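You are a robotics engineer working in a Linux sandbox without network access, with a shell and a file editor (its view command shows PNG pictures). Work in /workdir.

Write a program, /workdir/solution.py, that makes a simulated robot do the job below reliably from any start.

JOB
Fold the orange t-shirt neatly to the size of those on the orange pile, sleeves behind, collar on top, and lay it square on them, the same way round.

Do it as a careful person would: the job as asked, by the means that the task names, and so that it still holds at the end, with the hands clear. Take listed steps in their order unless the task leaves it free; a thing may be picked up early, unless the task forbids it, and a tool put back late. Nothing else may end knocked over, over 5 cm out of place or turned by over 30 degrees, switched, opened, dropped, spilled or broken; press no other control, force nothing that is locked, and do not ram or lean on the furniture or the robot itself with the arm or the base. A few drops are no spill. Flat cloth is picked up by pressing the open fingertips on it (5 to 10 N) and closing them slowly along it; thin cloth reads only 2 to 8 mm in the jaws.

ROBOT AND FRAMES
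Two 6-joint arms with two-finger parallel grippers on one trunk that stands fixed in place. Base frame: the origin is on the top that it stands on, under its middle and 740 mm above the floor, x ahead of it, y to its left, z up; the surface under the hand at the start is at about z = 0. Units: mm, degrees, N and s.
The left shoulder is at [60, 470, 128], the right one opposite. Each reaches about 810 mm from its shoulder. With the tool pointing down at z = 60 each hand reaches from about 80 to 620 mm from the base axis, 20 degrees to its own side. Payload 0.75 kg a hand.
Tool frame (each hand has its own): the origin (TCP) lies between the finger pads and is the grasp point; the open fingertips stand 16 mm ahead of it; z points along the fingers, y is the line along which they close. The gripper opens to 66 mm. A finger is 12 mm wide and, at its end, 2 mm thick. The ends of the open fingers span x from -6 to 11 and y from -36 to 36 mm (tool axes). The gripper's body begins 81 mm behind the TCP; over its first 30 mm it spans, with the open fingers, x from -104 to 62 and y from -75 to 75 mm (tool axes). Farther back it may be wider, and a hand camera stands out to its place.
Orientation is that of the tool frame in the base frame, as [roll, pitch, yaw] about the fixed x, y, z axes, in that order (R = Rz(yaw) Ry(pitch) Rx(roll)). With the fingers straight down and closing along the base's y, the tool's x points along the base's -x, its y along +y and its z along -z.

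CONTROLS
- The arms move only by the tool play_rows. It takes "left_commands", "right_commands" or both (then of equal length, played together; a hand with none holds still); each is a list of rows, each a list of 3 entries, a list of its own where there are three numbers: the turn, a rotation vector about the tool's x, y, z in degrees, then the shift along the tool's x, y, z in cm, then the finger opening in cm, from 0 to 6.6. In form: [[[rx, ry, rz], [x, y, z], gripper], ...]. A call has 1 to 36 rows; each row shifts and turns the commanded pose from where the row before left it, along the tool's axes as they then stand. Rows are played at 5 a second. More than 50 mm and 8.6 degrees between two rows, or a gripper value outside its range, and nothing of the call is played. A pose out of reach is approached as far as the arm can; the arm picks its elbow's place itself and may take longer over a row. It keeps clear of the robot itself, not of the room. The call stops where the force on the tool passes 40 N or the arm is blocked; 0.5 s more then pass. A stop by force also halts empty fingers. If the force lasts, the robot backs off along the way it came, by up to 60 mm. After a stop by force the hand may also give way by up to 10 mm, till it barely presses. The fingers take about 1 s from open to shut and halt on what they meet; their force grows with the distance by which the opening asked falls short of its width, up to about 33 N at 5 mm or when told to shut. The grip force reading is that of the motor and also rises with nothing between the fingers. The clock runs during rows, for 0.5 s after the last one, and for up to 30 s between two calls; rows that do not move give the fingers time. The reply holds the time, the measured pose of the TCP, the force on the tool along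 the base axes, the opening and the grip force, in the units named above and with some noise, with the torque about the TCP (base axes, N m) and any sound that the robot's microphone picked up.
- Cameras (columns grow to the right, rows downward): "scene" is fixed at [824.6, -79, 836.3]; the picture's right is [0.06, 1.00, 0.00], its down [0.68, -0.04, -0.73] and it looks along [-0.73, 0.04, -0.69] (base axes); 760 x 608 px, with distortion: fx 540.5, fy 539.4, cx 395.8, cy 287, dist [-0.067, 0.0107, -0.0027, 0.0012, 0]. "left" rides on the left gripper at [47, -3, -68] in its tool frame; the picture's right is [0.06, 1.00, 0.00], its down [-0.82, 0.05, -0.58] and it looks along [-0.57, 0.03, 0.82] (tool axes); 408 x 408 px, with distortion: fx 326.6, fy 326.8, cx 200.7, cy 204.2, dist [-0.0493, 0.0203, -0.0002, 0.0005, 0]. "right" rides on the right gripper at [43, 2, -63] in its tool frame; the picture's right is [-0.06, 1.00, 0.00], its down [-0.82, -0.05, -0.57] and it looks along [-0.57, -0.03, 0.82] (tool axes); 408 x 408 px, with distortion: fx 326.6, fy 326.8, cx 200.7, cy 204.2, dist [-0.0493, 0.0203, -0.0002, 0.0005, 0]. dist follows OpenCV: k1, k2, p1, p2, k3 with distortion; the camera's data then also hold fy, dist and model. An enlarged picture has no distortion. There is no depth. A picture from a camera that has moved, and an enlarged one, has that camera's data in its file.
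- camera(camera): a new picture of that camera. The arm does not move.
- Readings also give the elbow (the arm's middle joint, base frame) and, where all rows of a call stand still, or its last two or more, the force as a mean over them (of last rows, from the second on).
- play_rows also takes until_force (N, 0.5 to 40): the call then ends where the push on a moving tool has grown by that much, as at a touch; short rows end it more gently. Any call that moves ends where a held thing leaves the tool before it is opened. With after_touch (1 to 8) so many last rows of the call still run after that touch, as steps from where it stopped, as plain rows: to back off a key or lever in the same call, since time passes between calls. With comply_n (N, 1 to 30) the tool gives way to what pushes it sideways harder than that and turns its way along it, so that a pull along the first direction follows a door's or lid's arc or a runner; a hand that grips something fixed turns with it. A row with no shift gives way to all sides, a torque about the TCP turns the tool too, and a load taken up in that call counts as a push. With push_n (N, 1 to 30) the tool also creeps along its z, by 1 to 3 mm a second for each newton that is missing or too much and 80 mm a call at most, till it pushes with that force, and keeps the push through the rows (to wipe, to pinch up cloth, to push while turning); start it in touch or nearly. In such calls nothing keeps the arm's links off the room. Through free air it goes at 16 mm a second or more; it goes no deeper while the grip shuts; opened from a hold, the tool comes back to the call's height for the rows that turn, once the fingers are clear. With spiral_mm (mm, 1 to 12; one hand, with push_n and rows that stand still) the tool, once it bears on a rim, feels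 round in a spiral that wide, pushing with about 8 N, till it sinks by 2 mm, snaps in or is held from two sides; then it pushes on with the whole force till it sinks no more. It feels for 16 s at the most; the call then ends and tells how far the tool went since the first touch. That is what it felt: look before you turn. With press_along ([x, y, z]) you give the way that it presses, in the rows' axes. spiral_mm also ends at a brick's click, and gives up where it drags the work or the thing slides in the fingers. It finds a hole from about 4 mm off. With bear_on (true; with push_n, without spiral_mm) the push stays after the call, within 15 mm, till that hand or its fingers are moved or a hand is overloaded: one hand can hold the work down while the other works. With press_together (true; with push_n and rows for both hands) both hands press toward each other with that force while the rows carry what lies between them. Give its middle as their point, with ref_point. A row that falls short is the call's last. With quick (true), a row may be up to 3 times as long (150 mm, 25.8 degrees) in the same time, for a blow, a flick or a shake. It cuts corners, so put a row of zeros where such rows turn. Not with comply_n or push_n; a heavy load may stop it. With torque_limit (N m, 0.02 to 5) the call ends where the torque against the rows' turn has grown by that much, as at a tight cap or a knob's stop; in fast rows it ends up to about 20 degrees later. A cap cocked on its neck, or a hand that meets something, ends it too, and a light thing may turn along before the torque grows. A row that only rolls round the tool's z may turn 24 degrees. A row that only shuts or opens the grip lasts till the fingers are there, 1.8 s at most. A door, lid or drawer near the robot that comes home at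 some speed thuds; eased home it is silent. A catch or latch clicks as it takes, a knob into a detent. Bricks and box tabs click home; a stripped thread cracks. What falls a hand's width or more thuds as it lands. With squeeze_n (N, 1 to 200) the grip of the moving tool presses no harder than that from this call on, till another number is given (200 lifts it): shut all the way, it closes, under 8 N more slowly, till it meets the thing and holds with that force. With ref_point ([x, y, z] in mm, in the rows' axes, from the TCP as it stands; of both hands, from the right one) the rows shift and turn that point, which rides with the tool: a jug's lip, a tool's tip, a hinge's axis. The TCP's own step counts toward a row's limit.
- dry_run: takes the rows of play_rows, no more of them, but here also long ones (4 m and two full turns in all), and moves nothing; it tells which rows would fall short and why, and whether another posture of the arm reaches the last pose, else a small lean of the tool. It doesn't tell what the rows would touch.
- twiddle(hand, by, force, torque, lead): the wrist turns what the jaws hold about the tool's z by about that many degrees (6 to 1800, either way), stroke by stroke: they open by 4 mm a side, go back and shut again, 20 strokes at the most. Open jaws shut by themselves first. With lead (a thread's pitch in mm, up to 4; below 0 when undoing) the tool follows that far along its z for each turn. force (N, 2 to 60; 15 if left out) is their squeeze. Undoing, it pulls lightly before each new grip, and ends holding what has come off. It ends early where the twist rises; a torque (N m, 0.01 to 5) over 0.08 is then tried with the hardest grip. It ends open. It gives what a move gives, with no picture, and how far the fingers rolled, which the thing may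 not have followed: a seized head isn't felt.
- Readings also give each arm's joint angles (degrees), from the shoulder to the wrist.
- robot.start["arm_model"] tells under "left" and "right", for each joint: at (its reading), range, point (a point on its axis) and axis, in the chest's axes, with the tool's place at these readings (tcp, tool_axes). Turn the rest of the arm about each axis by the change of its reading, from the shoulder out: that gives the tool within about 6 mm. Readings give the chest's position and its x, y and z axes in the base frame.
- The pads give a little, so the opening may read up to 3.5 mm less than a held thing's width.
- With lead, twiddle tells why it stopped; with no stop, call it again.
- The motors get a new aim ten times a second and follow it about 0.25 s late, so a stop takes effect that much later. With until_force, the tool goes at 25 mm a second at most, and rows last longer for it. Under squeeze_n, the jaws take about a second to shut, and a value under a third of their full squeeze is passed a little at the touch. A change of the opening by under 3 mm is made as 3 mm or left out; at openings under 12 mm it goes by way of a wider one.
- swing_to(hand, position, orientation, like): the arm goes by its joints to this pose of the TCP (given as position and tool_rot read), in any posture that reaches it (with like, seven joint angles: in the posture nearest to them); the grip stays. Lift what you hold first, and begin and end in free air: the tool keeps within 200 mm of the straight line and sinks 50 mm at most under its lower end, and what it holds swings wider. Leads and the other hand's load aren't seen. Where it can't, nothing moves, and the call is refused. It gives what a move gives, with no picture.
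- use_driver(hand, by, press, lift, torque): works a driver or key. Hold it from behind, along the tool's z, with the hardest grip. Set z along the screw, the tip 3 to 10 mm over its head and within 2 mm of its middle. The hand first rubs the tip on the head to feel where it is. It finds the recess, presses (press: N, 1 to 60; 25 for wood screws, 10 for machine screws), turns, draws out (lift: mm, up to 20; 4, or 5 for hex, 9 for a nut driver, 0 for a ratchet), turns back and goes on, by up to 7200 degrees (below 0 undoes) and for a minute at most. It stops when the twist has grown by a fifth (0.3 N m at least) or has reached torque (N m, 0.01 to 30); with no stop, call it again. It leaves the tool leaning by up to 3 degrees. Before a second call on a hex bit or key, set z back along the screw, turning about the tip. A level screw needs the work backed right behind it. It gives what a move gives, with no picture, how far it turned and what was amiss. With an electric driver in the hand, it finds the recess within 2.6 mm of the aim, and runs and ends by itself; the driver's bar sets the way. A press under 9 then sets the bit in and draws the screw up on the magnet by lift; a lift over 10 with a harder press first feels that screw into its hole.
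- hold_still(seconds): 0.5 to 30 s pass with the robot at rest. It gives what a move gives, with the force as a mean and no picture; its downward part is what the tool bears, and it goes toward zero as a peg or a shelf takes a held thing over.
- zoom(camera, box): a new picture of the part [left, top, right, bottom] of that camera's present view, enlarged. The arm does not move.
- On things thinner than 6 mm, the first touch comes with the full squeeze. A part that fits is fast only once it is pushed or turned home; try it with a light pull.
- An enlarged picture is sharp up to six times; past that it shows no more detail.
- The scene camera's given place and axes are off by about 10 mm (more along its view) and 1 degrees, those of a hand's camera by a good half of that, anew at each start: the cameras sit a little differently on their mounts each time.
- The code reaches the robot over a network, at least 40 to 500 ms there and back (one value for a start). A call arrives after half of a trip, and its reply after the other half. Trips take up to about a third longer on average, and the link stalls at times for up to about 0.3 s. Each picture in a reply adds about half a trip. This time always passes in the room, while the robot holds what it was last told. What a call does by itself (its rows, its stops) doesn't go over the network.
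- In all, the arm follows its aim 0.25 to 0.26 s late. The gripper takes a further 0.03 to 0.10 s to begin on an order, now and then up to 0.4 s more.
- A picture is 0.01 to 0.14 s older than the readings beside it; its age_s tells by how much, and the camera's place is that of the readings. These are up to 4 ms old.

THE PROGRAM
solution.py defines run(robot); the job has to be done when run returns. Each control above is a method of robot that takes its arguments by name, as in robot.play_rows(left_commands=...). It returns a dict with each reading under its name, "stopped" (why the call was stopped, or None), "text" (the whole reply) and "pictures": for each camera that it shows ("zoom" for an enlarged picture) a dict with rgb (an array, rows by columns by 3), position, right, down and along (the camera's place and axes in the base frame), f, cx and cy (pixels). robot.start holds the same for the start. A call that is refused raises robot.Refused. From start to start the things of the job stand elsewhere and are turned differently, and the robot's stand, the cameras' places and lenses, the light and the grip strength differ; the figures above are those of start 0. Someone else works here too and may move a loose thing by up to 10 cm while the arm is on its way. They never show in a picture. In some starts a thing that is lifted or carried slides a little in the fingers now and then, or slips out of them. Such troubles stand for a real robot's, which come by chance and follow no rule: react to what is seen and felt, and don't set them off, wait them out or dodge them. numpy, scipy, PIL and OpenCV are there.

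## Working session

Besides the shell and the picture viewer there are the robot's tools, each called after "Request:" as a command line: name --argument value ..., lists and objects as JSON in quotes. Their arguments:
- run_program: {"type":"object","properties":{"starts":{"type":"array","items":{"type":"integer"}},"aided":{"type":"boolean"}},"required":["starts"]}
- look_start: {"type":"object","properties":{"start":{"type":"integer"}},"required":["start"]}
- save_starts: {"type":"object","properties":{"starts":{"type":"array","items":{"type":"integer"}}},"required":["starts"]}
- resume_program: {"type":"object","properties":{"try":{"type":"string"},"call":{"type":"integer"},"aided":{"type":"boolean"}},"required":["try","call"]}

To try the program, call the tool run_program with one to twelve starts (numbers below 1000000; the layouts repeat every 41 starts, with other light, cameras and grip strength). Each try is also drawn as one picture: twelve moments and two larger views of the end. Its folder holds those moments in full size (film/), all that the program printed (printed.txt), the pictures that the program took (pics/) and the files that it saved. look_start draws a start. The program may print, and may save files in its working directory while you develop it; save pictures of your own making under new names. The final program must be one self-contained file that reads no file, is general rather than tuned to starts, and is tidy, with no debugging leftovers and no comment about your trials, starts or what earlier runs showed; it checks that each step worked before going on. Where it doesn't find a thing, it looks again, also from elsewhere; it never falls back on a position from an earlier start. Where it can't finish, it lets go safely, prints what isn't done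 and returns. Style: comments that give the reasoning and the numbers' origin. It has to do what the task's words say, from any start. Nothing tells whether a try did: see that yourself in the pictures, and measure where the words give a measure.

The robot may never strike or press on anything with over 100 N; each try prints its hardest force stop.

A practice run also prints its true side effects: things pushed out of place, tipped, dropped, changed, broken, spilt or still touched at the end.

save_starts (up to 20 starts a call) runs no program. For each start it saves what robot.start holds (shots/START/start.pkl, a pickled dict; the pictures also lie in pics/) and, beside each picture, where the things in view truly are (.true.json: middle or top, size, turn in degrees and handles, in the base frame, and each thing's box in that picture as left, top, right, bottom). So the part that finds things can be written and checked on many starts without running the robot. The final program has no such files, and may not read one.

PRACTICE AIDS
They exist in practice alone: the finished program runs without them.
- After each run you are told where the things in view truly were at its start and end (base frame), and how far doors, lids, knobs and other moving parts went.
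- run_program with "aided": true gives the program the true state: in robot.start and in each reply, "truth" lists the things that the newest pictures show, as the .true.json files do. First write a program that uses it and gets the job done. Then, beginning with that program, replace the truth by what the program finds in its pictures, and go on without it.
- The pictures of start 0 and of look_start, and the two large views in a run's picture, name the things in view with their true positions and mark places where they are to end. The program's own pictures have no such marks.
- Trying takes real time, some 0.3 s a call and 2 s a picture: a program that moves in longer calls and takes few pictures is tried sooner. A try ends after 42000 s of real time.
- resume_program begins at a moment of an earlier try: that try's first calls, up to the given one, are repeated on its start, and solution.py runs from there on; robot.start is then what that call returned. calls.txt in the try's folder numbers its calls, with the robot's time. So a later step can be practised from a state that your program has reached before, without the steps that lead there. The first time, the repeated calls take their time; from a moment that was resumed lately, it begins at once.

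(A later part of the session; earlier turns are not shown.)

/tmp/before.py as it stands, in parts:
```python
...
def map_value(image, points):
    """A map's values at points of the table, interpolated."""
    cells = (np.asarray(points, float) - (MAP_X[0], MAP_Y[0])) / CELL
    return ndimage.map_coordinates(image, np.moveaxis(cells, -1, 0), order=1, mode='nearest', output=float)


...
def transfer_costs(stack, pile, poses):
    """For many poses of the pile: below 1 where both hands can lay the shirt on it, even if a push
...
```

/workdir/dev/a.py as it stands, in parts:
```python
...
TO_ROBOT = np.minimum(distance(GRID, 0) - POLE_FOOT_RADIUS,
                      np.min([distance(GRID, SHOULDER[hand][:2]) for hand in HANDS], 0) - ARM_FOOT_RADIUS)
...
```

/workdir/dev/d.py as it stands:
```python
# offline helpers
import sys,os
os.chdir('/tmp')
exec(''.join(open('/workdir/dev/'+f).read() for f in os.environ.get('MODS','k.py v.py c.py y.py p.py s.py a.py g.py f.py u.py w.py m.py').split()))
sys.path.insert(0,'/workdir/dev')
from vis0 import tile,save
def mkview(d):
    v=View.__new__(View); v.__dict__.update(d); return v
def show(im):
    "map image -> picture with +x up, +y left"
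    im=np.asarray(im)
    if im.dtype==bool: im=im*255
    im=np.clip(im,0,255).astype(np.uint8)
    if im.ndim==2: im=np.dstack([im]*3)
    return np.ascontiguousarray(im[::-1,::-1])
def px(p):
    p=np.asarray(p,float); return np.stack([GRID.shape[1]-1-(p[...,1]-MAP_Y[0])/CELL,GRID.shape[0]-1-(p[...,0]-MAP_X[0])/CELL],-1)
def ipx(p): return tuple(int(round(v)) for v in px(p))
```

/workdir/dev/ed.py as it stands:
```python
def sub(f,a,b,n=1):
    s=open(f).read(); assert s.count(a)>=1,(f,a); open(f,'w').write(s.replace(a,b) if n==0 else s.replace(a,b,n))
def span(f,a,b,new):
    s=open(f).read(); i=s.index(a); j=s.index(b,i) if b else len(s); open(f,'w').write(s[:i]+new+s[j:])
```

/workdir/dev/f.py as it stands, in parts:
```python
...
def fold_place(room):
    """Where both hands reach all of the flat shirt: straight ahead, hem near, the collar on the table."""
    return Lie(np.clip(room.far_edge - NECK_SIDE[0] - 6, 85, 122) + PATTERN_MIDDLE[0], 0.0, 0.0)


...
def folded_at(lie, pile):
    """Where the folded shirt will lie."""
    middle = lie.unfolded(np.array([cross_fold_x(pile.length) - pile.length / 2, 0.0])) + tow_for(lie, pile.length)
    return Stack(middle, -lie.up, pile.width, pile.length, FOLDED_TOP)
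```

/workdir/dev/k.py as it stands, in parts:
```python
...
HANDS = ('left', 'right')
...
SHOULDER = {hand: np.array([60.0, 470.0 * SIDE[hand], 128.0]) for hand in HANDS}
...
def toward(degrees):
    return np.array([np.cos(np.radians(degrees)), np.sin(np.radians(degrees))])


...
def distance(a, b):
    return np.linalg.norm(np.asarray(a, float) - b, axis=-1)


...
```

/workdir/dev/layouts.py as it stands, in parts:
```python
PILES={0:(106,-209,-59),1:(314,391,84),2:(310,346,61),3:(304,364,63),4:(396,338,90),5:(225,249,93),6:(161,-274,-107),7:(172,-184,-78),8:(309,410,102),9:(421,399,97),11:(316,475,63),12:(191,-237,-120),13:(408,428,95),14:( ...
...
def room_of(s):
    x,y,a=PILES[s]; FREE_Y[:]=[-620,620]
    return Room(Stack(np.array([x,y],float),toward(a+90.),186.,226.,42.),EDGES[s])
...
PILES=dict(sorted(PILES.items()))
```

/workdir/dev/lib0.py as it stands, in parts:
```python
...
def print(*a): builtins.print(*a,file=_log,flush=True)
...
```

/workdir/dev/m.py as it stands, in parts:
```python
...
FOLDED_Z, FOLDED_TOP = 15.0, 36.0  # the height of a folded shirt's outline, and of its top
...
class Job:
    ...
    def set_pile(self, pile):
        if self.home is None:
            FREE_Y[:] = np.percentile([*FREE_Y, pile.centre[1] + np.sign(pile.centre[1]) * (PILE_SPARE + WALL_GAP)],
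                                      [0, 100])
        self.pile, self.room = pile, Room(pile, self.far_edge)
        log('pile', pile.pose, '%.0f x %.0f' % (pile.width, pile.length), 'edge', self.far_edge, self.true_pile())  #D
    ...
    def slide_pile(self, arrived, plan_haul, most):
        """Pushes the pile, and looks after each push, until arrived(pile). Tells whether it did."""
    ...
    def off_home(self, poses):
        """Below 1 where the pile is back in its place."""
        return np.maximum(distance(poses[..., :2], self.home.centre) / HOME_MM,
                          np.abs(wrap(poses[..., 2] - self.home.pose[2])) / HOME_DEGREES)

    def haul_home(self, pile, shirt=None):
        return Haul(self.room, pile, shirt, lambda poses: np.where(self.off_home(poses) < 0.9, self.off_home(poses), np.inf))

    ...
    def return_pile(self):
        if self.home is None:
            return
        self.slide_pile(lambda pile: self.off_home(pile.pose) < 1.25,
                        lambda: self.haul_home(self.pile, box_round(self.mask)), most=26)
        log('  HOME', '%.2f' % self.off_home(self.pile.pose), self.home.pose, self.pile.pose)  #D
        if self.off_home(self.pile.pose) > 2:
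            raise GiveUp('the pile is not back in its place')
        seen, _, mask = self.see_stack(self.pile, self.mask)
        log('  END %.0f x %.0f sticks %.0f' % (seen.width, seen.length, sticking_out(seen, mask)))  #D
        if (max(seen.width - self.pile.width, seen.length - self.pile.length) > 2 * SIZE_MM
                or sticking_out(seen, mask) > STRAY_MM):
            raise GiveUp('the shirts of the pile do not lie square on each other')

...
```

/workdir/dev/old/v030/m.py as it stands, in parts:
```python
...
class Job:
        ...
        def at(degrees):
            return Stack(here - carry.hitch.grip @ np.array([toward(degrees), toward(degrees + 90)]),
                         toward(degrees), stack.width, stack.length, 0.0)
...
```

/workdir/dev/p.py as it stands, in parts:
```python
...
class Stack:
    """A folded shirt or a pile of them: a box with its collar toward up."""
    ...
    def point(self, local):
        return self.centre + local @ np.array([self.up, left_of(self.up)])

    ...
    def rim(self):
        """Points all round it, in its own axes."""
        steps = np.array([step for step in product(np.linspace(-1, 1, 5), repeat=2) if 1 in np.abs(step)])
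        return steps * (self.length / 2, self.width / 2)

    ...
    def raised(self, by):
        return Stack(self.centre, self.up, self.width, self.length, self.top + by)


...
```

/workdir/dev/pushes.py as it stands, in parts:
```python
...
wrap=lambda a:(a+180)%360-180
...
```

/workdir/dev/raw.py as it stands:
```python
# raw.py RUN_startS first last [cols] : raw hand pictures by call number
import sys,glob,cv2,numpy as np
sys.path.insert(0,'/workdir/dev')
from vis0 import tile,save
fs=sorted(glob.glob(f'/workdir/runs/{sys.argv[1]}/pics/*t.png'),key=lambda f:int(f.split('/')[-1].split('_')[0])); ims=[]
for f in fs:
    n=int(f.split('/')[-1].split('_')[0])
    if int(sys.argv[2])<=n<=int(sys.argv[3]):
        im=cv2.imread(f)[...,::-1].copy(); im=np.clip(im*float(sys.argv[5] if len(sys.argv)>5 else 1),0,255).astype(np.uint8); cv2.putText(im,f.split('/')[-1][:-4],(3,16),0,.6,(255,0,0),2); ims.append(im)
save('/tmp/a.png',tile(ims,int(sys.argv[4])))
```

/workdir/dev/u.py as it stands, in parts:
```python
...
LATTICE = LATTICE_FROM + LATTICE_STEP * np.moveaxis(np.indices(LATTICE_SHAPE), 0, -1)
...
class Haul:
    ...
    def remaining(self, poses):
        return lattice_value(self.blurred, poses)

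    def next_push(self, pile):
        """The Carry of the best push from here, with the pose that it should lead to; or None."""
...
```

View /tmp/a.png

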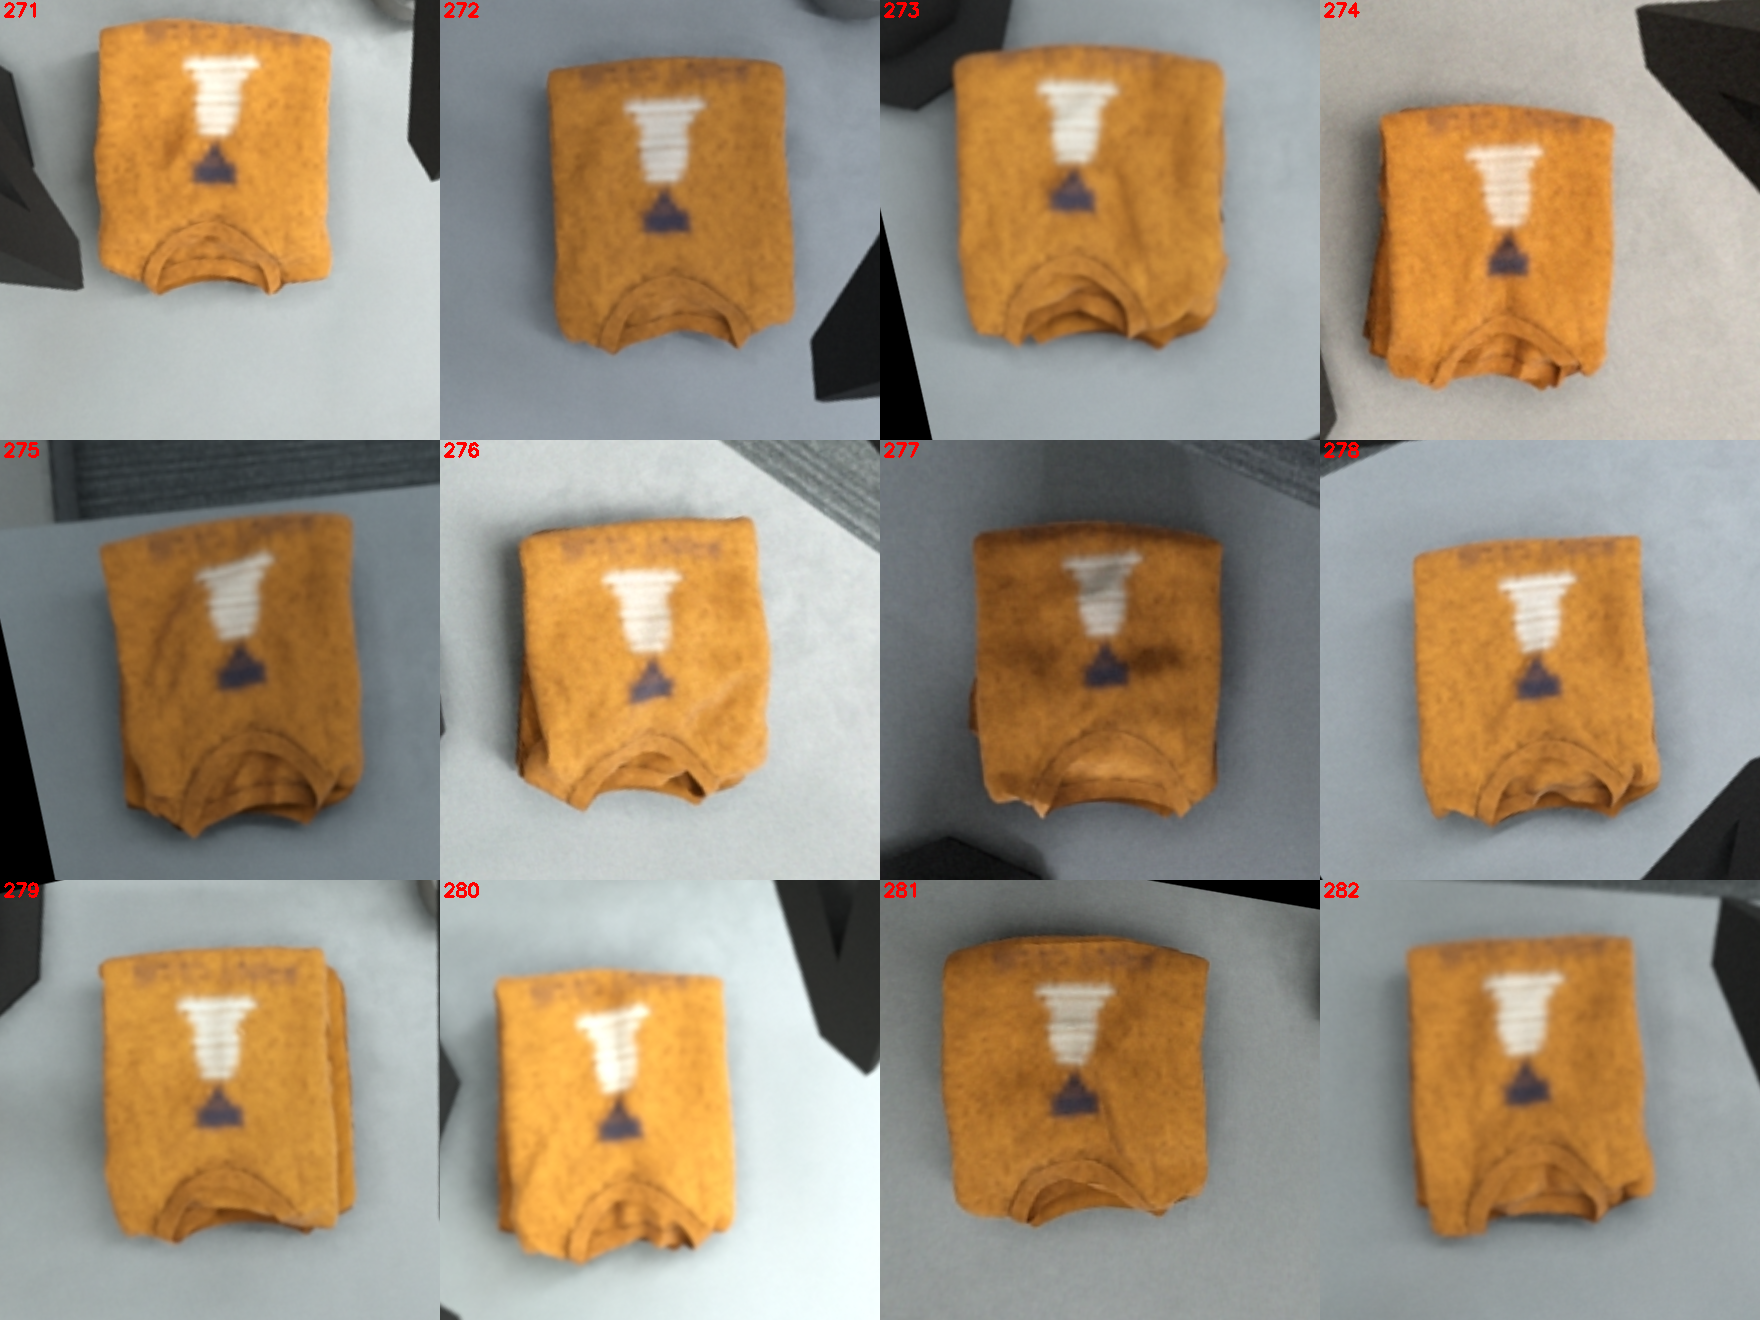

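View /workdir/runs/052_start273/film.png

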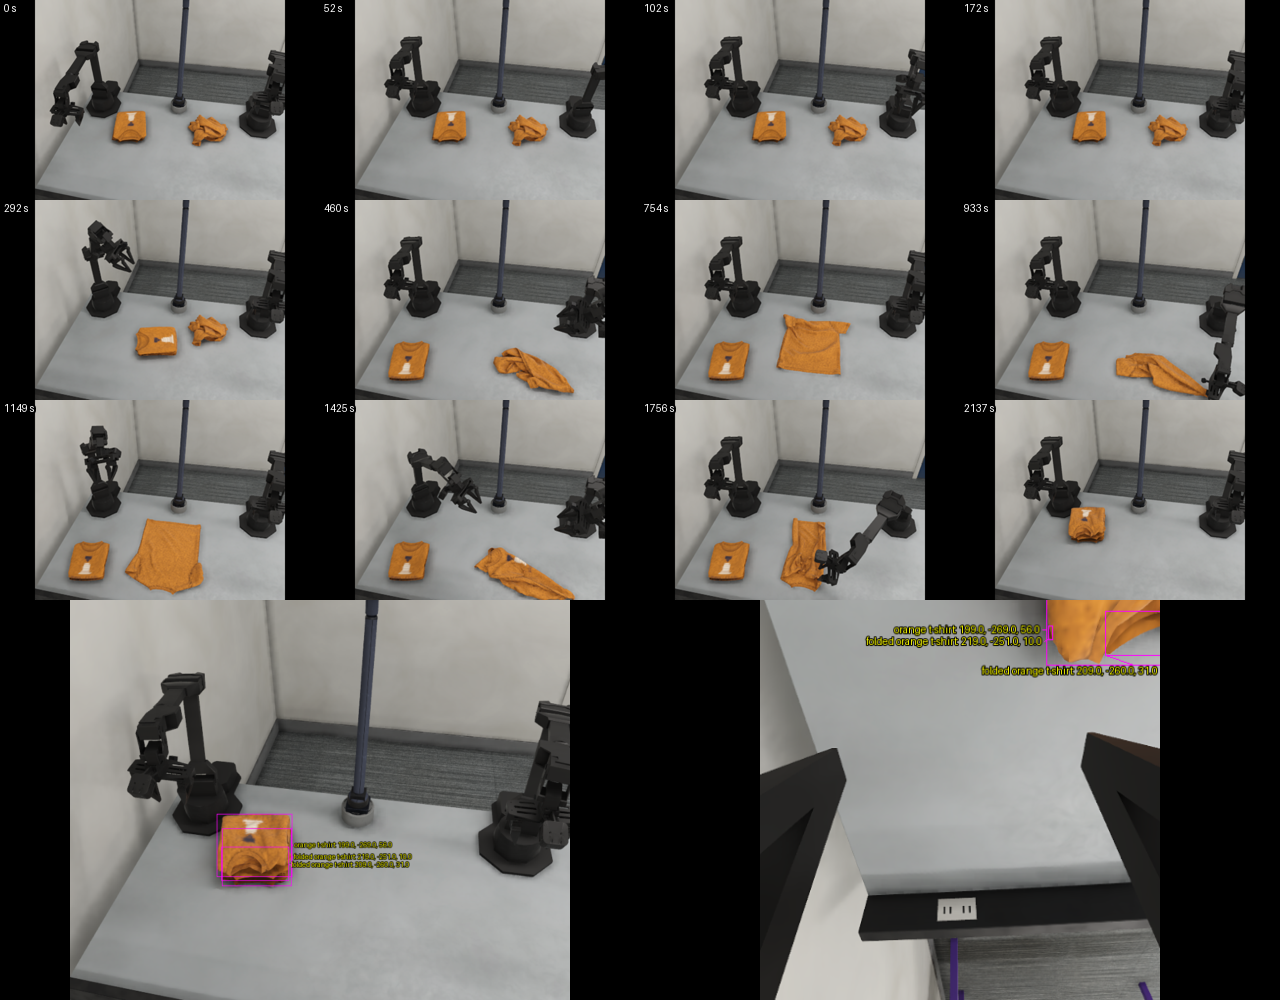

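```bash
cd /workdir/dev; cat u.py; grep -n "TO_ROBOT\|FOOT" *.py | grep -v "^t[0-9]\|^e[0-9]" | head -30; cat > t63.py <<'EOF'
exec(open('/workdir/dev/d.py').read()); exec(open('/workdir/dev/layouts.py').read())
def gap(p):
    pts=p.point(np.array([[a,b] for a in np.linspace(-1,1,21) for b in np.linspace(-1,1,21)])*(p.length/2,p.width/2))
    return min(distance(pts,SHOULDER[h][:2]).min() for h in HANDS), distance(pts,np.zeros(2)).min(), map_value(TO_ROBOT,pts).min()
R=[]
for run in ('046','050','051','052'):
    exec(open(f'/workdir/dev/r{run}.py').read())
    for s,(mid,own,neck,top,was) in E.items():
        was=was or PILES[s%41]; up=toward(top[2]+90.)
        R.append((np.round(gap(Stack(np.array(mid)+10*up,up,192,235,0))),np.round(gap(Stack(np.array(top[:2],float),up,189,229,0))),np.round(gap(Stack(np.array(was[:2],float),toward(was[2]+90.),189,229,0))),s))
for r in sorted(R,key=lambda r:r[0][2])[:18]: print(r)
print(sorted([(round(gap(Stack(np.array(w[:2],float),toward(w[2]+90.),189,229,0))[2]),s) for s,w in PILES.items()])[:16])
EOF
python t63.py; python raw.py 052_start273 830 900 4 1.6
```

```text
# ---------------------------------------------------------------------------
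# Sliding the pile
# ---------------------------------------------------------------------------
# The pile may lie where the shirt has to be spread, or where only one arm reaches. So it is slid
# aside, or within reach of both, and back to its place in the end. Pushed by two open fingertips
# it moves like a car: straight on or in a bend, but hardly sideways.

PUSH_Z = 1.5         # much higher, and the fingertips would slip in between the shirts
STIFF_RISE = 2.0     # near its foot the arm is so stiff that a fingertip jams if it grazes the table
JAMMED = 24.0        # N; the pile and the joints' friction make up to 15
PUSH_RUN = 32.0      # they come down this far behind the pile
PUSH_LEANS = (16.0, 24.0, 32.0)  # the least lean keeps the tips down best; more keeps the hand off the top shirt
EDGE_DROP = 8.0      # the pile's rounded edge, over which the hand then stands, is this much lower than its top
SPIN_RADIUS = 105.0  # how far from its middle the pile bears on the table, on average
HOPELESS = 36.0      # in pushes, the cost of a pose that leads nowhere
# A lattice of poses: x, y and heading.
LATTICE_FROM, LATTICE_STEP, LATTICE_SHAPE = np.array([-120.0, -700.0, 0.0]), np.array([20.0, 20.0, 10.0]), (42, 71, 36)
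LATTICE = LATTICE_FROM + LATTICE_STEP * np.moveaxis(np.indices(LATTICE_SHAPE), 0, -1)


def lattice_cells(poses):
    cells = np.rint((poses - LATTICE_FROM) / LATTICE_STEP).astype(np.int32)
    return np.ravel_multi_index(tuple(np.moveaxis(cells, -1, 0)), LATTICE_SHAPE, mode=('clip', 'clip', 'wrap'))


def lattice_value(values, poses):
    cells = np.moveaxis((poses - LATTICE_FROM) / LATTICE_STEP, -1, 0)
    return ndimage.map_coordinates(values.reshape(LATTICE_SHAPE), cells, order=1, mode='grid-wrap')


def composed(poses, local):
    """Poses (..., n, 3) given in the axes of other poses (..., 3), in the table's axes."""
    return np.concatenate([placed(local[..., :2], poses[..., :2], directions_of(poses[..., 2])),
                           poses[..., None, 2:] + local[..., 2:]], -1)


@cache
def push_reach(hand, top):
    """Whether the hand can push a pile of this height, at each pose of the lattice."""
    good = np.zeros(LATTICE_SHAPE, bool)
    for flip, lean in product((1, -1), PUSH_LEANS):
        ahead, _, high = tool_axes(90 * (1 - flip), flip * lean) @ (HAND_BALLS[BODY, :3] - FINGERTIP).T
        if (np.hypot(np.minimum(ahead, 0), np.maximum(high - top, 0)) > HAND_BALLS[BODY, 3] + TOUCH_GAP).all():
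            axes = tool_axes(LATTICE[0, 0, :, 2] + 90 * (1 - flip), flip * lean)
            good |= reaches(hand, lifted(LATTICE[..., :2], PUSH_Z), axes, 36)
    return good.ravel()


class Pushes:
    """A set of pushes on the pile's four sides, in its own axes."""

    def __init__(self, pile, lengths, swings, slants, count):
        """swings: how far it turns. slants: its course off the side's normal; at more than
        about 10 degrees the fingertips would slip along the cloth."""
        face, length, swing, slant = (part.reshape(-1, 1)
                                      for part in np.meshgrid([0, 90, 180, 270], lengths, swings, slants))
        depth, breadth = np.where(face % 180 == 0, [[[pile.length]], [[pile.width]]], [[[pile.width]], [[pile.length]]]) / 2
        # To turn the pile, the force has to pass its middle on the outside of the bend.
        aside = -SPIN_RADIUS**2 * np.radians(swing) / length - depth * np.tan(np.radians(slant))
        most = breadth - FULLY_OPEN / 2 - 18
        parts = np.r_[0, np.linspace(0, 1, count)]
        chords = length * parts * np.sinc(swing * parts / 360)
        ways = np.dstack([chords[..., None] * directions_of(face + slant + swing * parts / 2), swing * parts])
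        contacts = np.dstack(np.broadcast_arrays(-depth - PUSH_RUN * (np.arange(count + 1) == 0),
                                                 np.clip(aside, -most, most), 0))
        fingers = composed(ways + face[..., None] * (0, 0, 1), contacts[:, :, None])[:, :, 0]
        good = (np.abs(aside) < most + 15)[:, 0]
        self.ways, self.fingers = ways[good, 2:], fingers[good]
        self.costs = (1 + length / 600 + (slant / 10)**2 + 0.3 * (aside / 70)**2)[good, 0]
        # A long push misses by about a step of the lattice.
        self.doubts = np.minimum(length / 300 + np.abs(swing) / 120, 1)[good, 0]


class Haul:
    """How many pushes it takes from every pose of the pile to a goal, misses included."""

    def __init__(self, room, pile, shirt, goal_costs):
        """shirt: a box to keep clear of, or None. goal_costs rates poses; inf where they are no goal."""
        self.shirt, self.goal_costs, self.visited = shirt, goal_costs, []
        to_shirt = signed_distance(polygon_mask(shirt.corners())) if shirt else np.full(TO_ROBOT.shape, 999.0)
        # On a short table the pile may stand out over the far edge a little.
        to_far = room.far_edge - GRID[..., 0]
        clearance = np.minimum.reduce([TO_ROBOT, room.to_ends + 15, to_far + np.clip(590 - room.far_edge, 0, 85)])
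        gaps = np.ravel([map_value(clearance, placed(pile.rim(), part[..., :2], directions_of(part[..., 2]))).min(-1)
                         for part in LATTICE])
        if shirt:
            gaps = np.minimum(gaps, pile.gaps(LATTICE, shirt).ravel() - 8)
        on_table = (room.far_edge - LATTICE[..., 0] > 55).ravel()
        self.risks = np.where((gaps > -16) & on_table, (np.maximum(25 - gaps, 0) / 22)**2, np.inf)
        free = map_value(np.minimum.reduce([TO_ROBOT - 25, room.to_ends + 15, to_far - 15, to_shirt - 25]),
                         LATTICE[..., :2]) > 0
        self.pushable = [free.ravel() & push_reach(hand, pile.top - EDGE_DROP) for hand in HANDS]

        pushes = Pushes(pile, [20, 40, 70, 110, 160, 220], [0, 10, -10, 20, -20, 40, -40, 60, -60], [0], 5)
        states = np.nonzero(np.isfinite(self.risks))[0]
        poses = LATTICE.reshape(-1, 3)
        moves = []
        for chunk in np.array_split(states, 1 + len(states) // 200):
            costs, ends = self._outcomes(poses[chunk], pushes)
            moves.append((chunk, np.float32(costs), np.int32(lattice_cells(ends))))
        goals = goal_costs(poses[states])
        self.further, values = np.full((2, len(self.risks)), HOPELESS, np.float32)
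        for _ in range(24):
            values[states] = np.minimum(goals, self.further[states])
            self.blurred = ndimage.gaussian_filter(values.reshape(LATTICE_SHAPE), (0.8, 0.8, 0.5), mode='wrap').ravel()
            at_risk = self.blurred - values
            for chunk, costs, ends in moves:
                self.further[chunk] = (costs + values[ends] + pushes.doubts * at_risk[ends]).min(1, initial=HOPELESS)

    def _outcomes(self, poses, pushes):
        """For each of the poses and each push: its cost, and the pose after it."""
        ways = composed(poses[:, None], pushes.ways)
        fingers = lattice_cells(composed(poses[:, None], pushes.fingers))
        possible = np.any([pushable[fingers].all(-1) for pushable in self.pushable], 0)
        return np.where(possible, pushes.costs + self.risks[lattice_cells(ways)].max(-1), np.inf), ways[:, :, -1]

    def remaining(self, poses):
        return lattice_value(self.blurred, poses)

    def next_push(self, pile):
        """The Carry of the best push from here, with the pose that it should lead to; or None."""
        pushes = Pushes(pile, np.arange(16.0, 235, 12), np.arange(-60.0, 61, 4), [0, 5, -5], 11)
        (costs,), (ends,) = self._outcomes(pile.pose[None], pushes)
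        # The lattice may promise more than the arms can do; they must not go to and fro for that.
        self.visited.append(pile.pose)
        again = sum((distance(ends[:, :2], pose[:2]) < 35) & (np.abs(wrap(ends[:, 2] - pose[2])) < 10)
                    for pose in self.visited)
        values = np.minimum(self.goal_costs(ends), lattice_value(self.further, ends) + 1.5 * again)
        totals = costs + values + pushes.doubts * np.maximum(self.remaining(ends) - values, 0)

        def build(n):
            poses = composed(pile.pose, pushes.fingers[n])
            # The fingers are to touch the pile, the rest of the hand is not.
            boxes = [(pile.raised(-EDGE_DROP), 2, BODY)] + [(self.shirt,)] * bool(self.shirt)
            for lean in PUSH_LEANS:
                way = np.c_[lifted(poses[:, :2], 0.0), poses[:, 2], np.full(len(poses), lean)]
                if carry := easiest(Carry({hand: way}, FULLY_OPEN, 20.0, (0,), level=True, give=9.0,
                                          hover_z=125.0, boxes=boxes)
                                    for hand in HANDS):
                    carry.leads_to = ends[n]
                    log('  push to', ends[n], 'total %.1f' % totals[n], 'lean', lean)  #D
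                    return carry
            return None

        traits = pushes.fingers[:, (0, -1)].reshape(-1, 6) / 25
        return first_possible(np.where(totals < HOPELESS - 6, 8 * totals, np.inf), build, traits, tries=60)


def push(arms, carry):
    (hand, path), = carry.paths.items()
    hover(arms, carry)
    felt = feel_table(arms, carry.postures(1))
    count = np.clip(distance(*carry.ways[hand][[2, -1], :2]) // 45, 1, 5)
    stretches = [[1, 2], *np.array_split(np.arange(3, len(path)), int(count))]
    skimming = [{hand: shifted(hand, q, [0, 0, STIFF_RISE * (1 - press_z(hand, q) / PRESS_Z)])} for q in path]
    glide(arms, [[skimming[number] for number in stretch] for stretch in stretches],
          {hand: felt[hand] + PUSH_Z}, carry.pace, most=(32, 9), until_force=JAMMED)
    let_go(arms, [hand], FULLY_OPEN, {hand: np.r_[-24 * toward(carry.ways[hand][-1, 3]), 12]})
a.py:261:TO_ROBOT = np.minimum(distance(GRID, 0) - POLE_FOOT_RADIUS,
a.py:262:                      np.min([distance(GRID, SHOULDER[hand][:2]) for hand in HANDS], 0) - ARM_FOOT_RADIUS)
a.py:274:        self.to_things = np.minimum(signed_distance(polygon_mask(pile.corners())) - 8, TO_ROBOT)
k.py:54:POLE_FOOT_RADIUS = 50.0
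k.py:56:ARM_FOOT_RADIUS = 120.0
m.py:47:        front = (x > 0) & (x < 700) & (np.abs(y) < 520) & (TO_ROBOT > 30)
m.py:98:            self.eyes.fill(table, lambda seen: (region | grown(seen.orange & off_shirt, 20)) & (TO_ROBOT > 20), 4)
u.py:82:        to_shirt = signed_distance(polygon_mask(shirt.corners())) if shirt else np.full(TO_ROBOT.shape, 999.0)
u.py:85:        clearance = np.minimum.reduce([TO_ROBOT, room.to_ends + 15, to_far + np.clip(590 - room.far_edge, 0, 85)])
u.py:92:        free = map_value(np.minimum.reduce([TO_ROBOT - 25, room.to_ends + 15, to_far - 15, to_shirt - 25]),
v.py:131:        parts += [([0, 0, z], POLE_FOOT_RADIUS - 8) for z in (30, 60)] + [([0, 0, 620], POLE_HEAD[1])]
(array([101., 209., -19.]), array([110., 205., -10.]), array([123., 198.,   3.]), 273)
(array([104., 227., -16.]), array([109., 225., -11.]), array([123., 198.,   3.]), 232)
(array([115., 199.,  -5.]), array([118., 202.,  -2.]), array([140., 188.,  20.]), 251)
(array([120., 169.,  -0.]), array([126., 175.,   6.]), array([123., 170.,   3.]), 252)
(array([124., 151.,   4.]), array([136., 152.,  16.]), array([132., 156.,  12.]), 265)
(array([129., 403.,   9.]), array([127., 407.,   7.]), array([113., 398.,  -7.]), 236)
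(array([129., 374.,   9.]), array([128., 381.,   8.]), array([118., 365.,  -2.]), 254)
(array([130., 301.,  10.]), array([131., 300.,  11.]), array([134., 308.,  14.]), 274)
(array([133., 172.,  13.]), array([137., 179.,  17.]), array([135., 182.,  15.]), 243)
(array([136., 413.,  16.]), array([134., 409.,  14.]), array([113., 398.,  -7.]), 277)
(array([139., 309.,  19.]), array([138., 309.,  18.]), array([133., 309.,  13.]), 233)
(array([139., 454.,  19.]), array([143., 451.,  23.]), array([115., 471.,  -5.]), 257)
(array([141., 385.,  21.]), array([142., 390.,  22.]), array([140., 386.,  20.]), 256)
(array([144., 174.,  24.]), array([140., 179.,  20.]), array([151., 162.,  31.]), 280)
(array([149., 520.,  29.]), array([148., 523.,  28.]), array([137., 518.,  17.]), 266)
(array([155., 157.,  35.]), array([156., 164.,  36.]), array([151., 162.,  31.]), 239)
(array([281.,  87.,  37.]), array([286.,  89.,  39.]), array([290.,  92.,  42.]), 231)
(array([157., 381.,  37.]), array([157., 383.,  37.]), array([147., 362.,  27.]), 247)
[(-7, 31), (-6, 11), (-2, 8), (0, 24), (1, 0), (3, 6), (3, 27), (12, 19), (13, 28), (15, 38), (17, 20), (20, 5), (26, 1), (28, 10), (31, 3), (31, 34)]
```

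View /tmp/a.png

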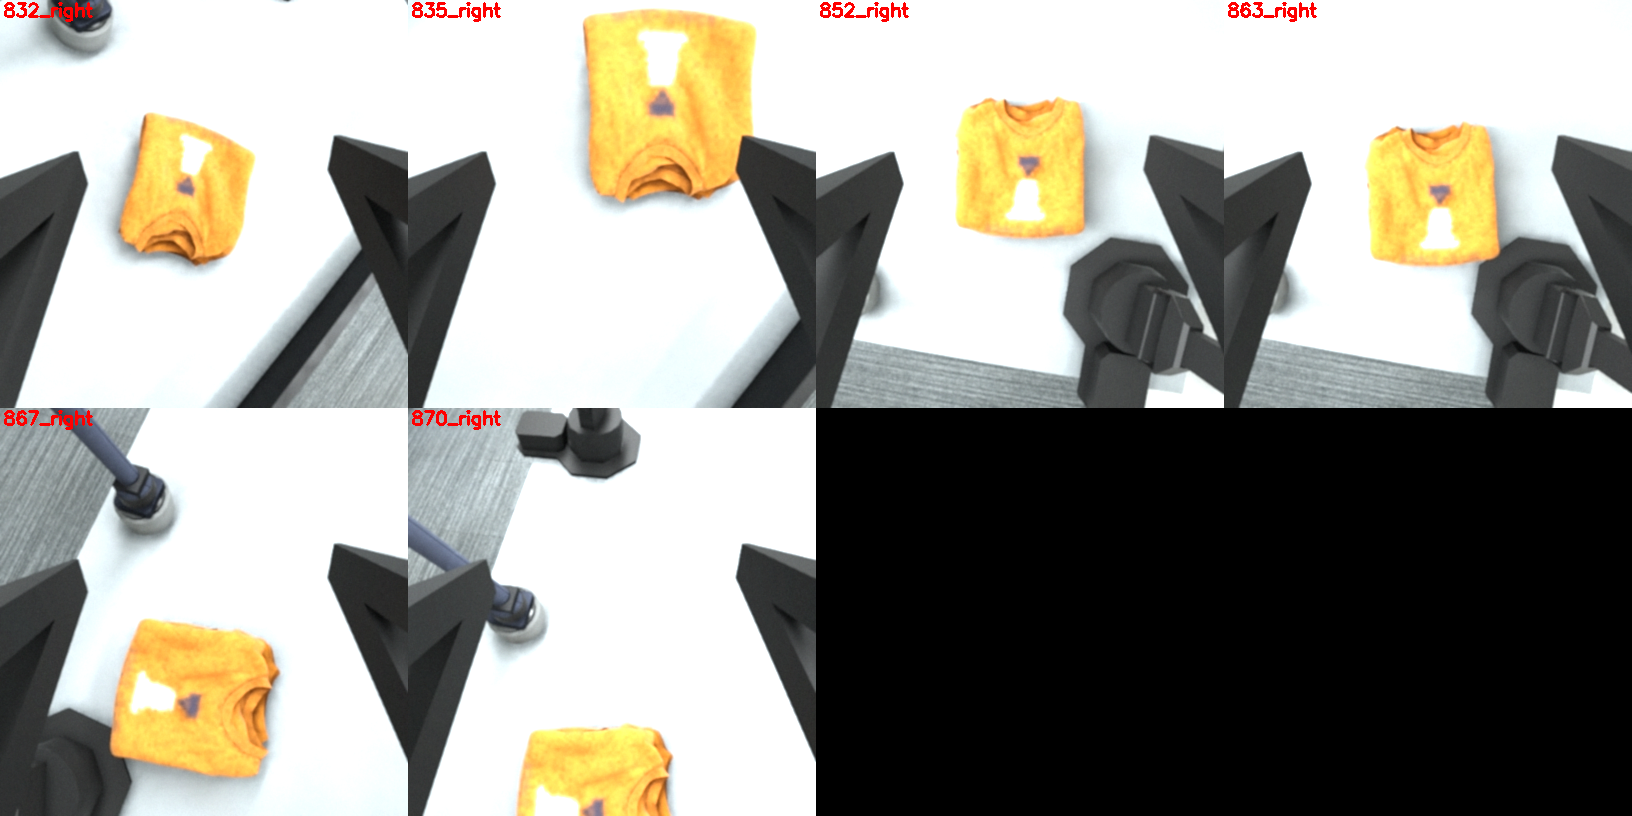

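```bash
cd /workdir/dev; grep -l next_push t*.py e*.py; f=$(grep -l next_push t*.py | sort -V | tail -1); cat $f; cat pushes.py; nproc
```

```text
import sys,re,glob,numpy as np
np.set_printoptions(precision=0,suppress=True)
num=lambda s:[float(x) for x in re.findall(r'-?\d+\.?\d*(?:e[+-]?\d+)?',s)]
wrap=lambda a:(a+180)%360-180
run=sys.argv[1]
for d in ([f'/workdir/runs/{run}_start{s}' for s in sys.argv[2:]] or sorted(glob.glob(f'/workdir/runs/{run}_*'))):
    cur=None; to=None; hdr=False
    for l in open(d+'/log.txt'):
        if l.startswith('  push to'): to=np.array(num(l)[:3]); note=''; felt=''
        elif l.startswith('PUSH'): hand=l[7:8]
        elif l.startswith('  felt') and to is not None: felt='%.0f'%num(l.replace('float64',''))[0]
        elif l.startswith('BLOCKED'): note='BLOCK '+l[8:30].strip()
        elif l.startswith('  LAID'): print('   laid')
        elif l.startswith('pile'):
            n=num(l); p=np.array(n[:3]); T=np.array(n[6:]).reshape(-1,3)
            if to is not None:
                if not hdr: print(d.split('_')[-1]); hdr=True
                ch=to[:2]-cur[:2]; L=np.hypot(*ch); u=ch/L; e=p[:2]-to[:2]; sw=wrap(to[2]-cur[2])
                face=wrap(np.degrees(np.arctan2(u[1],u[0]))-sw/2-cur[2])
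                print(f'  {hand} {cur[0]:4.0f},{cur[1]:4.0f},{cur[2]:4.0f} L{L:4.0f} sw{sw:4.0f} face{face:5.0f} felt {felt:>2} | err along {e@u:4.0f} left {e@[-u[1],u[0]]:4.0f} ang {wrap(p[2]-to[2]):4.0f} | seen-true',' '.join('%.0f,%.0f,%.0f'%(*(p-t)[:2],wrap(p[2]-t[2])) for t in T),note)
            cur=p; to=None
2
```

```bash
cd /workdir/dev; python pushes.py 045 | head -70; cat > /tmp/e.py <<'EOF'
from ed import *
sub('u.py','''@cache
def push_reach''','''def off_the_feet(pile):
    """The pile moved up to a centimetre away from a foot of the robot, which a shirt that stands out would touch."""
    shifts = np.array([step * toward(angle) for step in (0, 5, 10) for angle in range(0, 360, 15)])
    gaps = map_value(TO_ROBOT, pile.point(pile.rim()) + shifts[:, None]).min(1)
    return pile.at(pile.pose + np.r_[shifts[np.argmax(np.minimum(gaps, FOOT_GAP))], 0])


@cache
def push_reach''',1)
sub('u.py','''HOPELESS = 36.0 ''','''FOOT_GAP = 20.0      # the top shirt may stand out this far beyond the pile
HOPELESS = 36.0 ''',1)
sub('m.py','''            return
        self.slide_pile(lambda pile: self.off_home''','''            return
        self.home = off_the_feet(self.home)
        self.slide_pile(lambda pile: self.off_home''',1)
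EOF
PYTHONPATH=. python /tmp/e.py; cat > t64.py <<'EOF'
exec(open('/workdir/dev/d.py').read()); exec(open('/workdir/dev/layouts.py').read())
from multiprocessing import Pool
log=lambda *a:None
def one(a):
    s,shift=a; room=room_of(s); job=Job.__new__(Job); job.room=room; true=room.pile; job.home=None; job.far_edge=room.far_edge
    job.true_pile=lambda:0; job.set_pile(true); job.home=off_the_feet(true) if shift else true
    st=folded_at(fold_place(room),true); hi=true.raised(FOLDED_TOP); haul=job.haul_home(hi)
    P=LATTICE.reshape(-1,3); ok=np.isfinite(haul.risks); c=transfer_costs(st,true,P[ok])+haul.remaining(P[ok])/2+haul.risks[ok]; p0=P[ok][c.argmin()]
    rng=np.random.default_rng(1); R=[]
    for k in range(6):
        p=p0+rng.normal(0,1,3)*(8,12,5); haul.visited=[]; n=0
        while job.off_home(p)>=1.25 and n<26:
            c=haul.next_push(hi.at(p))
            if c is None: break
            L=distance(c.leads_to[:2],p[:2]); sw=abs(wrap(c.leads_to[2]-p[2])); n+=1
            p=c.leads_to+rng.normal(0,1,3)*(3+.035*L,3+.035*L,1.5+.015*L+.04*sw)
        R.append((n,round(distance(p[:2],true.centre)),round(map_value(TO_ROBOT,hi.at(p).point(hi.rim())).min())))
    return f'{s} {shift} {(job.home.centre-true.centre).round()} {R}'
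for r in Pool(2).imap(one,[(s,k) for s in (27,0,6,19,31,11,8,38,28) for k in (0,1)]): print(r,flush=True)
EOF
time timeout 560 python t64.py
```

```text
start125
  l  305, 346, 152 L  52 sw  16 face  -90 felt  3 | err along    6 left    1 ang    1 | seen-true  
  l  324, 400, 169 L 160 sw   8 face   95 felt  3 | err along   10 left   -7 ang    4 | seen-true  
   laid
  l  316, 233,-178 L  99 sw -32 face  -90 felt  2 | err along    8 left   -2 ang   -2 | seen-true  
  l  344, 336, 148 L  40 sw   0 face   -0 felt  3 | err along    6 left    1 ang    3 | seen-true  
start145
  l  267, 102, 167 L 220 sw   8 face  -95 felt  3 | err along    6 left   11 ang   -3 | seen-true  
  l  310, 324, 173 L  40 sw  12 face  -95 felt  2 | err along    3 left    3 ang   -1 | seen-true  
  l  313, 366,-176 L 124 sw  -8 face   95 felt  1 | err along    7 left   -1 ang    3 | seen-true  
   laid
  l  328, 238, 179 L 100 sw -20 face   85 felt  2 | err along    9 left    5 ang    1 | seen-true  
  l  302, 132, 160 L  64 sw   8 face   85 felt  2 | err along    8 left   12 ang    2 | seen-true  
  r  287,  60, 170 L 100 sw   0 face  -85 felt  1 | err along    6 left   -0 ang   -3 | seen-true  
  l  296, 165, 167 L  64 sw  -4 face   90 felt  3 | err along    8 left    9 ang    4 | seen-true  
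start153
  l  248, 281,-152 L 100 sw -12 face -180 felt  2 | err along   10 left    3 ang    2 | seen-true  
  l  350, 324,-162 L  40 sw  -8 face  -90 felt  0 | err along    3 left   -4 ang   -1 | seen-true  
  l  342, 366,-172 L 171 sw -20 face   90 felt -0 | err along    8 left    7 ang    2 | seen-true  
   laid
  l  339, 186, 173 L 122 sw  40 face  -85 felt  1 | err along   13 left  -15 ang    0 | seen-true  
  l  312, 319,-146 L  64 sw   0 face   -0 felt  0 | err along    1 left   -0 ang    4 | seen-true  
start186
  l  266, 104, 168 L 208 sw   4 face  -95 felt  2 | err along   10 left   -2 ang   -3 | seen-true  
  l  326, 313, 169 L  40 sw  12 face  -90 felt  1 | err along    8 left    2 ang   -1 | seen-true  
  l  329, 361,-180 L 136 sw   0 face   90 felt  1 | err along    6 left    1 ang    2 | seen-true  
   laid
  l  338, 220,-177 L  87 sw -24 face  -85 felt  1 | err along    8 left   -2 ang   -2 | seen-true  
  l  346, 315, 158 L 220 sw   4 face   90 felt  1 | err along    9 left    2 ang    2 | seen-true  
start51
  l  348, 400,-155 L 180 sw -40 face   90 felt  2 | err along   15 left    6 ang    5 | seen-true  
   laid
  l  371, 204, 173 L 194 sw  28 face  -90 felt  1 | err along    5 left    2 ang    2 | seen-true  
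start53
  r  186,-239, -30 L 207 sw -20 face   -0 felt  2 | err along   10 left   16 ang    3 | seen-true  
  r  361,-367, -47 L 176 sw -60 face -175 felt  1 | err along    4 left   13 ang   15 | seen-true  BLOCK stopped in row 4 (righ
  r  294,-200, -93 L  40 sw  -8 face   -0 felt  2 | err along   10 left    6 ang    3 | seen-true  
  r  294,-251, -97 L 210 sw -60 face   90 felt  2 | err along   10 left   -0 ang    3 | seen-true  
  r  468,-386,-153 L 160 sw   0 face  -90 felt -0 | err along    8 left   -3 ang   -4 | seen-true  
   laid
  r  397,-233,-157 L 176 sw  60 face  -90 felt  1 | err along    8 left   -4 ang   -4 | seen-true  
  r  254,-118,-101 L 222 sw  60 face   -0 felt  2 | err along   13 left  -14 ang   -3 | seen-true  
  r  318,-345, -44 L 172 sw  12 face -180 felt  1 | err along   15 left   -2 ang    0 | seen-true  
start60
  r  140,-209,  28 L 199 sw -60 face    5 felt  3 | err along   16 left   19 ang   25 | seen-true  
  r  353,-179,  -7 L 176 sw  60 face   90 felt  4 | err along   13 left  -10 ang   -4 | seen-true  
  l  290,  -1,  49 L 222 sw  60 face -180 felt  3 | err along   25 left  -11 ang  -13 | seen-true  
  r  231,-240,  96 L  52 sw  12 face   -0 felt  3 | err along    3 left   -1 ang   -4 | seen-true  
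  r  220,-186, 103 L 222 sw  60 face -180 felt  5 | err along   22 left  -16 ang  -13 | seen-true  
  r  375,-375, 150 L 178 sw  52 face  -95 felt  3 | err along   -1 left    4 ang    1 | seen-true  
   laid
  r  397,-200,-156 L 199 sw  60 face  -90 felt  4 | err along    9 left   -8 ang   -2 | seen-true  
  r  235, -71, -98 L 120 sw  48 face   90 felt  4 | err along   13 left   -6 ang   -6 | seen-true  
  l  365, -40, -56 L 154 sw  56 face  -90 felt  3 | err along    4 left    8 ang    8 | seen-true  
  r  298,-183,   8 L 148 sw  12 face  175 felt  4 | err along   18 left   14 ang    6 | seen-true  
start61
  l  330, 548, 169 L 231 sw  20 face   90 felt  5 | err along   14 left   -2 ang    4 | seen-true  
  l  326, 303,-166 L  76 sw -20 face   90 felt  4 | err along   12 left    0 ang    4 | seen-true  
   laid
  l  331, 220, 177 L 232 sw   0 face  -90 felt  3 | err along    4 left    1 ang    0 | seen-true  
  l  342, 456, 177 L  88 sw   0 face  -90 felt  4 | err along   -1 left   -1 ang    1 | seen-true  
start73
  l  323, 358, 158 L  40 sw  12 face  -90 felt  3 | err along    8 left   -0 ang    1 | seen-true  
  l  336, 403, 172 L 160 sw   0 face   95 felt  2 | err along    8 left   -8 ang    4 | seen-true  
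   laid
  l  317, 236, 176 L 124 sw -12 face  -90 felt  4 | err along   10 left   -1 ang   -3 | seen-true  
start80
  r  224,-190,  16 L 142 sw  56 face  -90 felt  2 | err along    5 left   -2 ang    0 | seen-true  
  r  326,-297,  73 L 122 sw  32 face    0 felt  4 | err along   13 left   -2 ang   -9 | seen-true  
  r  330,-161,  96 L 200 sw  56 face -180 felt  2 | err along   21 left  -16 ang  -15 | seen-true  
27 0 [0. 0.] [(4, 15, 16), (4, 11, 18), (4, 7, 13), (4, 13, 13), (4, 21, 20), (4, 18, 20)]
27 1 [5. 9.] [(4, 19, 24), (4, 10, 15), (4, 19, 21), (4, 16, 17), (4, 24, 28), (4, 24, 29)]
0 0 [0. 0.] [(4, 6, 9), (7, 5, 4), (4, 7, 12), (3, 12, 18), (3, 11, 17), (4, 17, 15)]
0 1 [ 0. 10.] [(4, 7, 13), (7, 3, 4), (4, 19, 23), (3, 12, 18), (3, 23, 25), (4, 17, 15)]
6 0 [0. 0.] [(4, 14, 21), (4, 13, 9), (4, 13, 21), (4, 13, 12), (4, 24, 24), (4, 9, 13)]
6 1 [ 3. 10.] [(4, 14, 22), (3, 33, 37), (4, 18, 25), (4, 14, 20), (4, 26, 28), (4, 29, 37)]
19 0 [0. 0.] [(4, 10, 22), (3, 16, 6), (5, 8, 16), (3, 5, 16), (3, 10, 27), (3, 7, 17)]
19 1 [9. 5.] [(3, 21, 29), (3, 20, 34), (3, 34, 31), (3, 23, 16), (3, 25, 8), (3, 27, 40)]
31 0 [0. 0.] [(2, 16, -3), (2, 14, 1), (6, 14, 7), (2, 18, 9), (2, 23, 6), (2, 14, 4)]
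31 1 [10.  0.] [(2, 18, 11), (2, 23, 17), (2, 22, 9), (2, 34, 29), (2, 16, 8), (2, 14, 10)]
11 0 [0. 0.] [(2, 14, 13), (4, 13, 9), (4, 25, 9), (4, 20, 20), (3, 13, 13), (2, 11, 10)]
11 1 [10. -3.] [(2, 14, 13), (3, 32, 33), (3, 32, 34), (3, 29, 27), (3, 22, 21), (2, 20, 12)]
8 0 [0. 0.] [(2, 9, 1), (2, 18, 12), (2, 18, -7), (3, 11, 3), (2, 17, 10), (2, 22, 12)]
8 1 [10.  0.] [(2, 9, 1), (2, 20, 16), (2, 18, -7), (2, 32, 25), (2, 18, 13), (2, 14, 11)]
38 0 [0. 0.] [(3, 13, 30), (4, 17, 11), (4, 3, 14), (4, 11, 27), (4, 22, 36), (4, 16, 32)]
38 1 [5. 1.] [(4, 8, 25), (4, 14, 27), (4, 7, 21), (4, 15, 27), (3, 18, 27), (4, 16, 32)]
28 0 [0. 0.] [(2, 7, 13), (2, 9, 21), (2, 23, 34), (3, 16, 33), (2, 13, 29), (2, 6, 26)]
28 1 [ 2. -4.] [(2, 5, 21), (2, 19, 31), (2, 23, 34), (7, 17, 12), (3, 9, 20), (2, 10, 20)]
real	0m24.604s
user	0m47.264s
sys	0m0.379s
```

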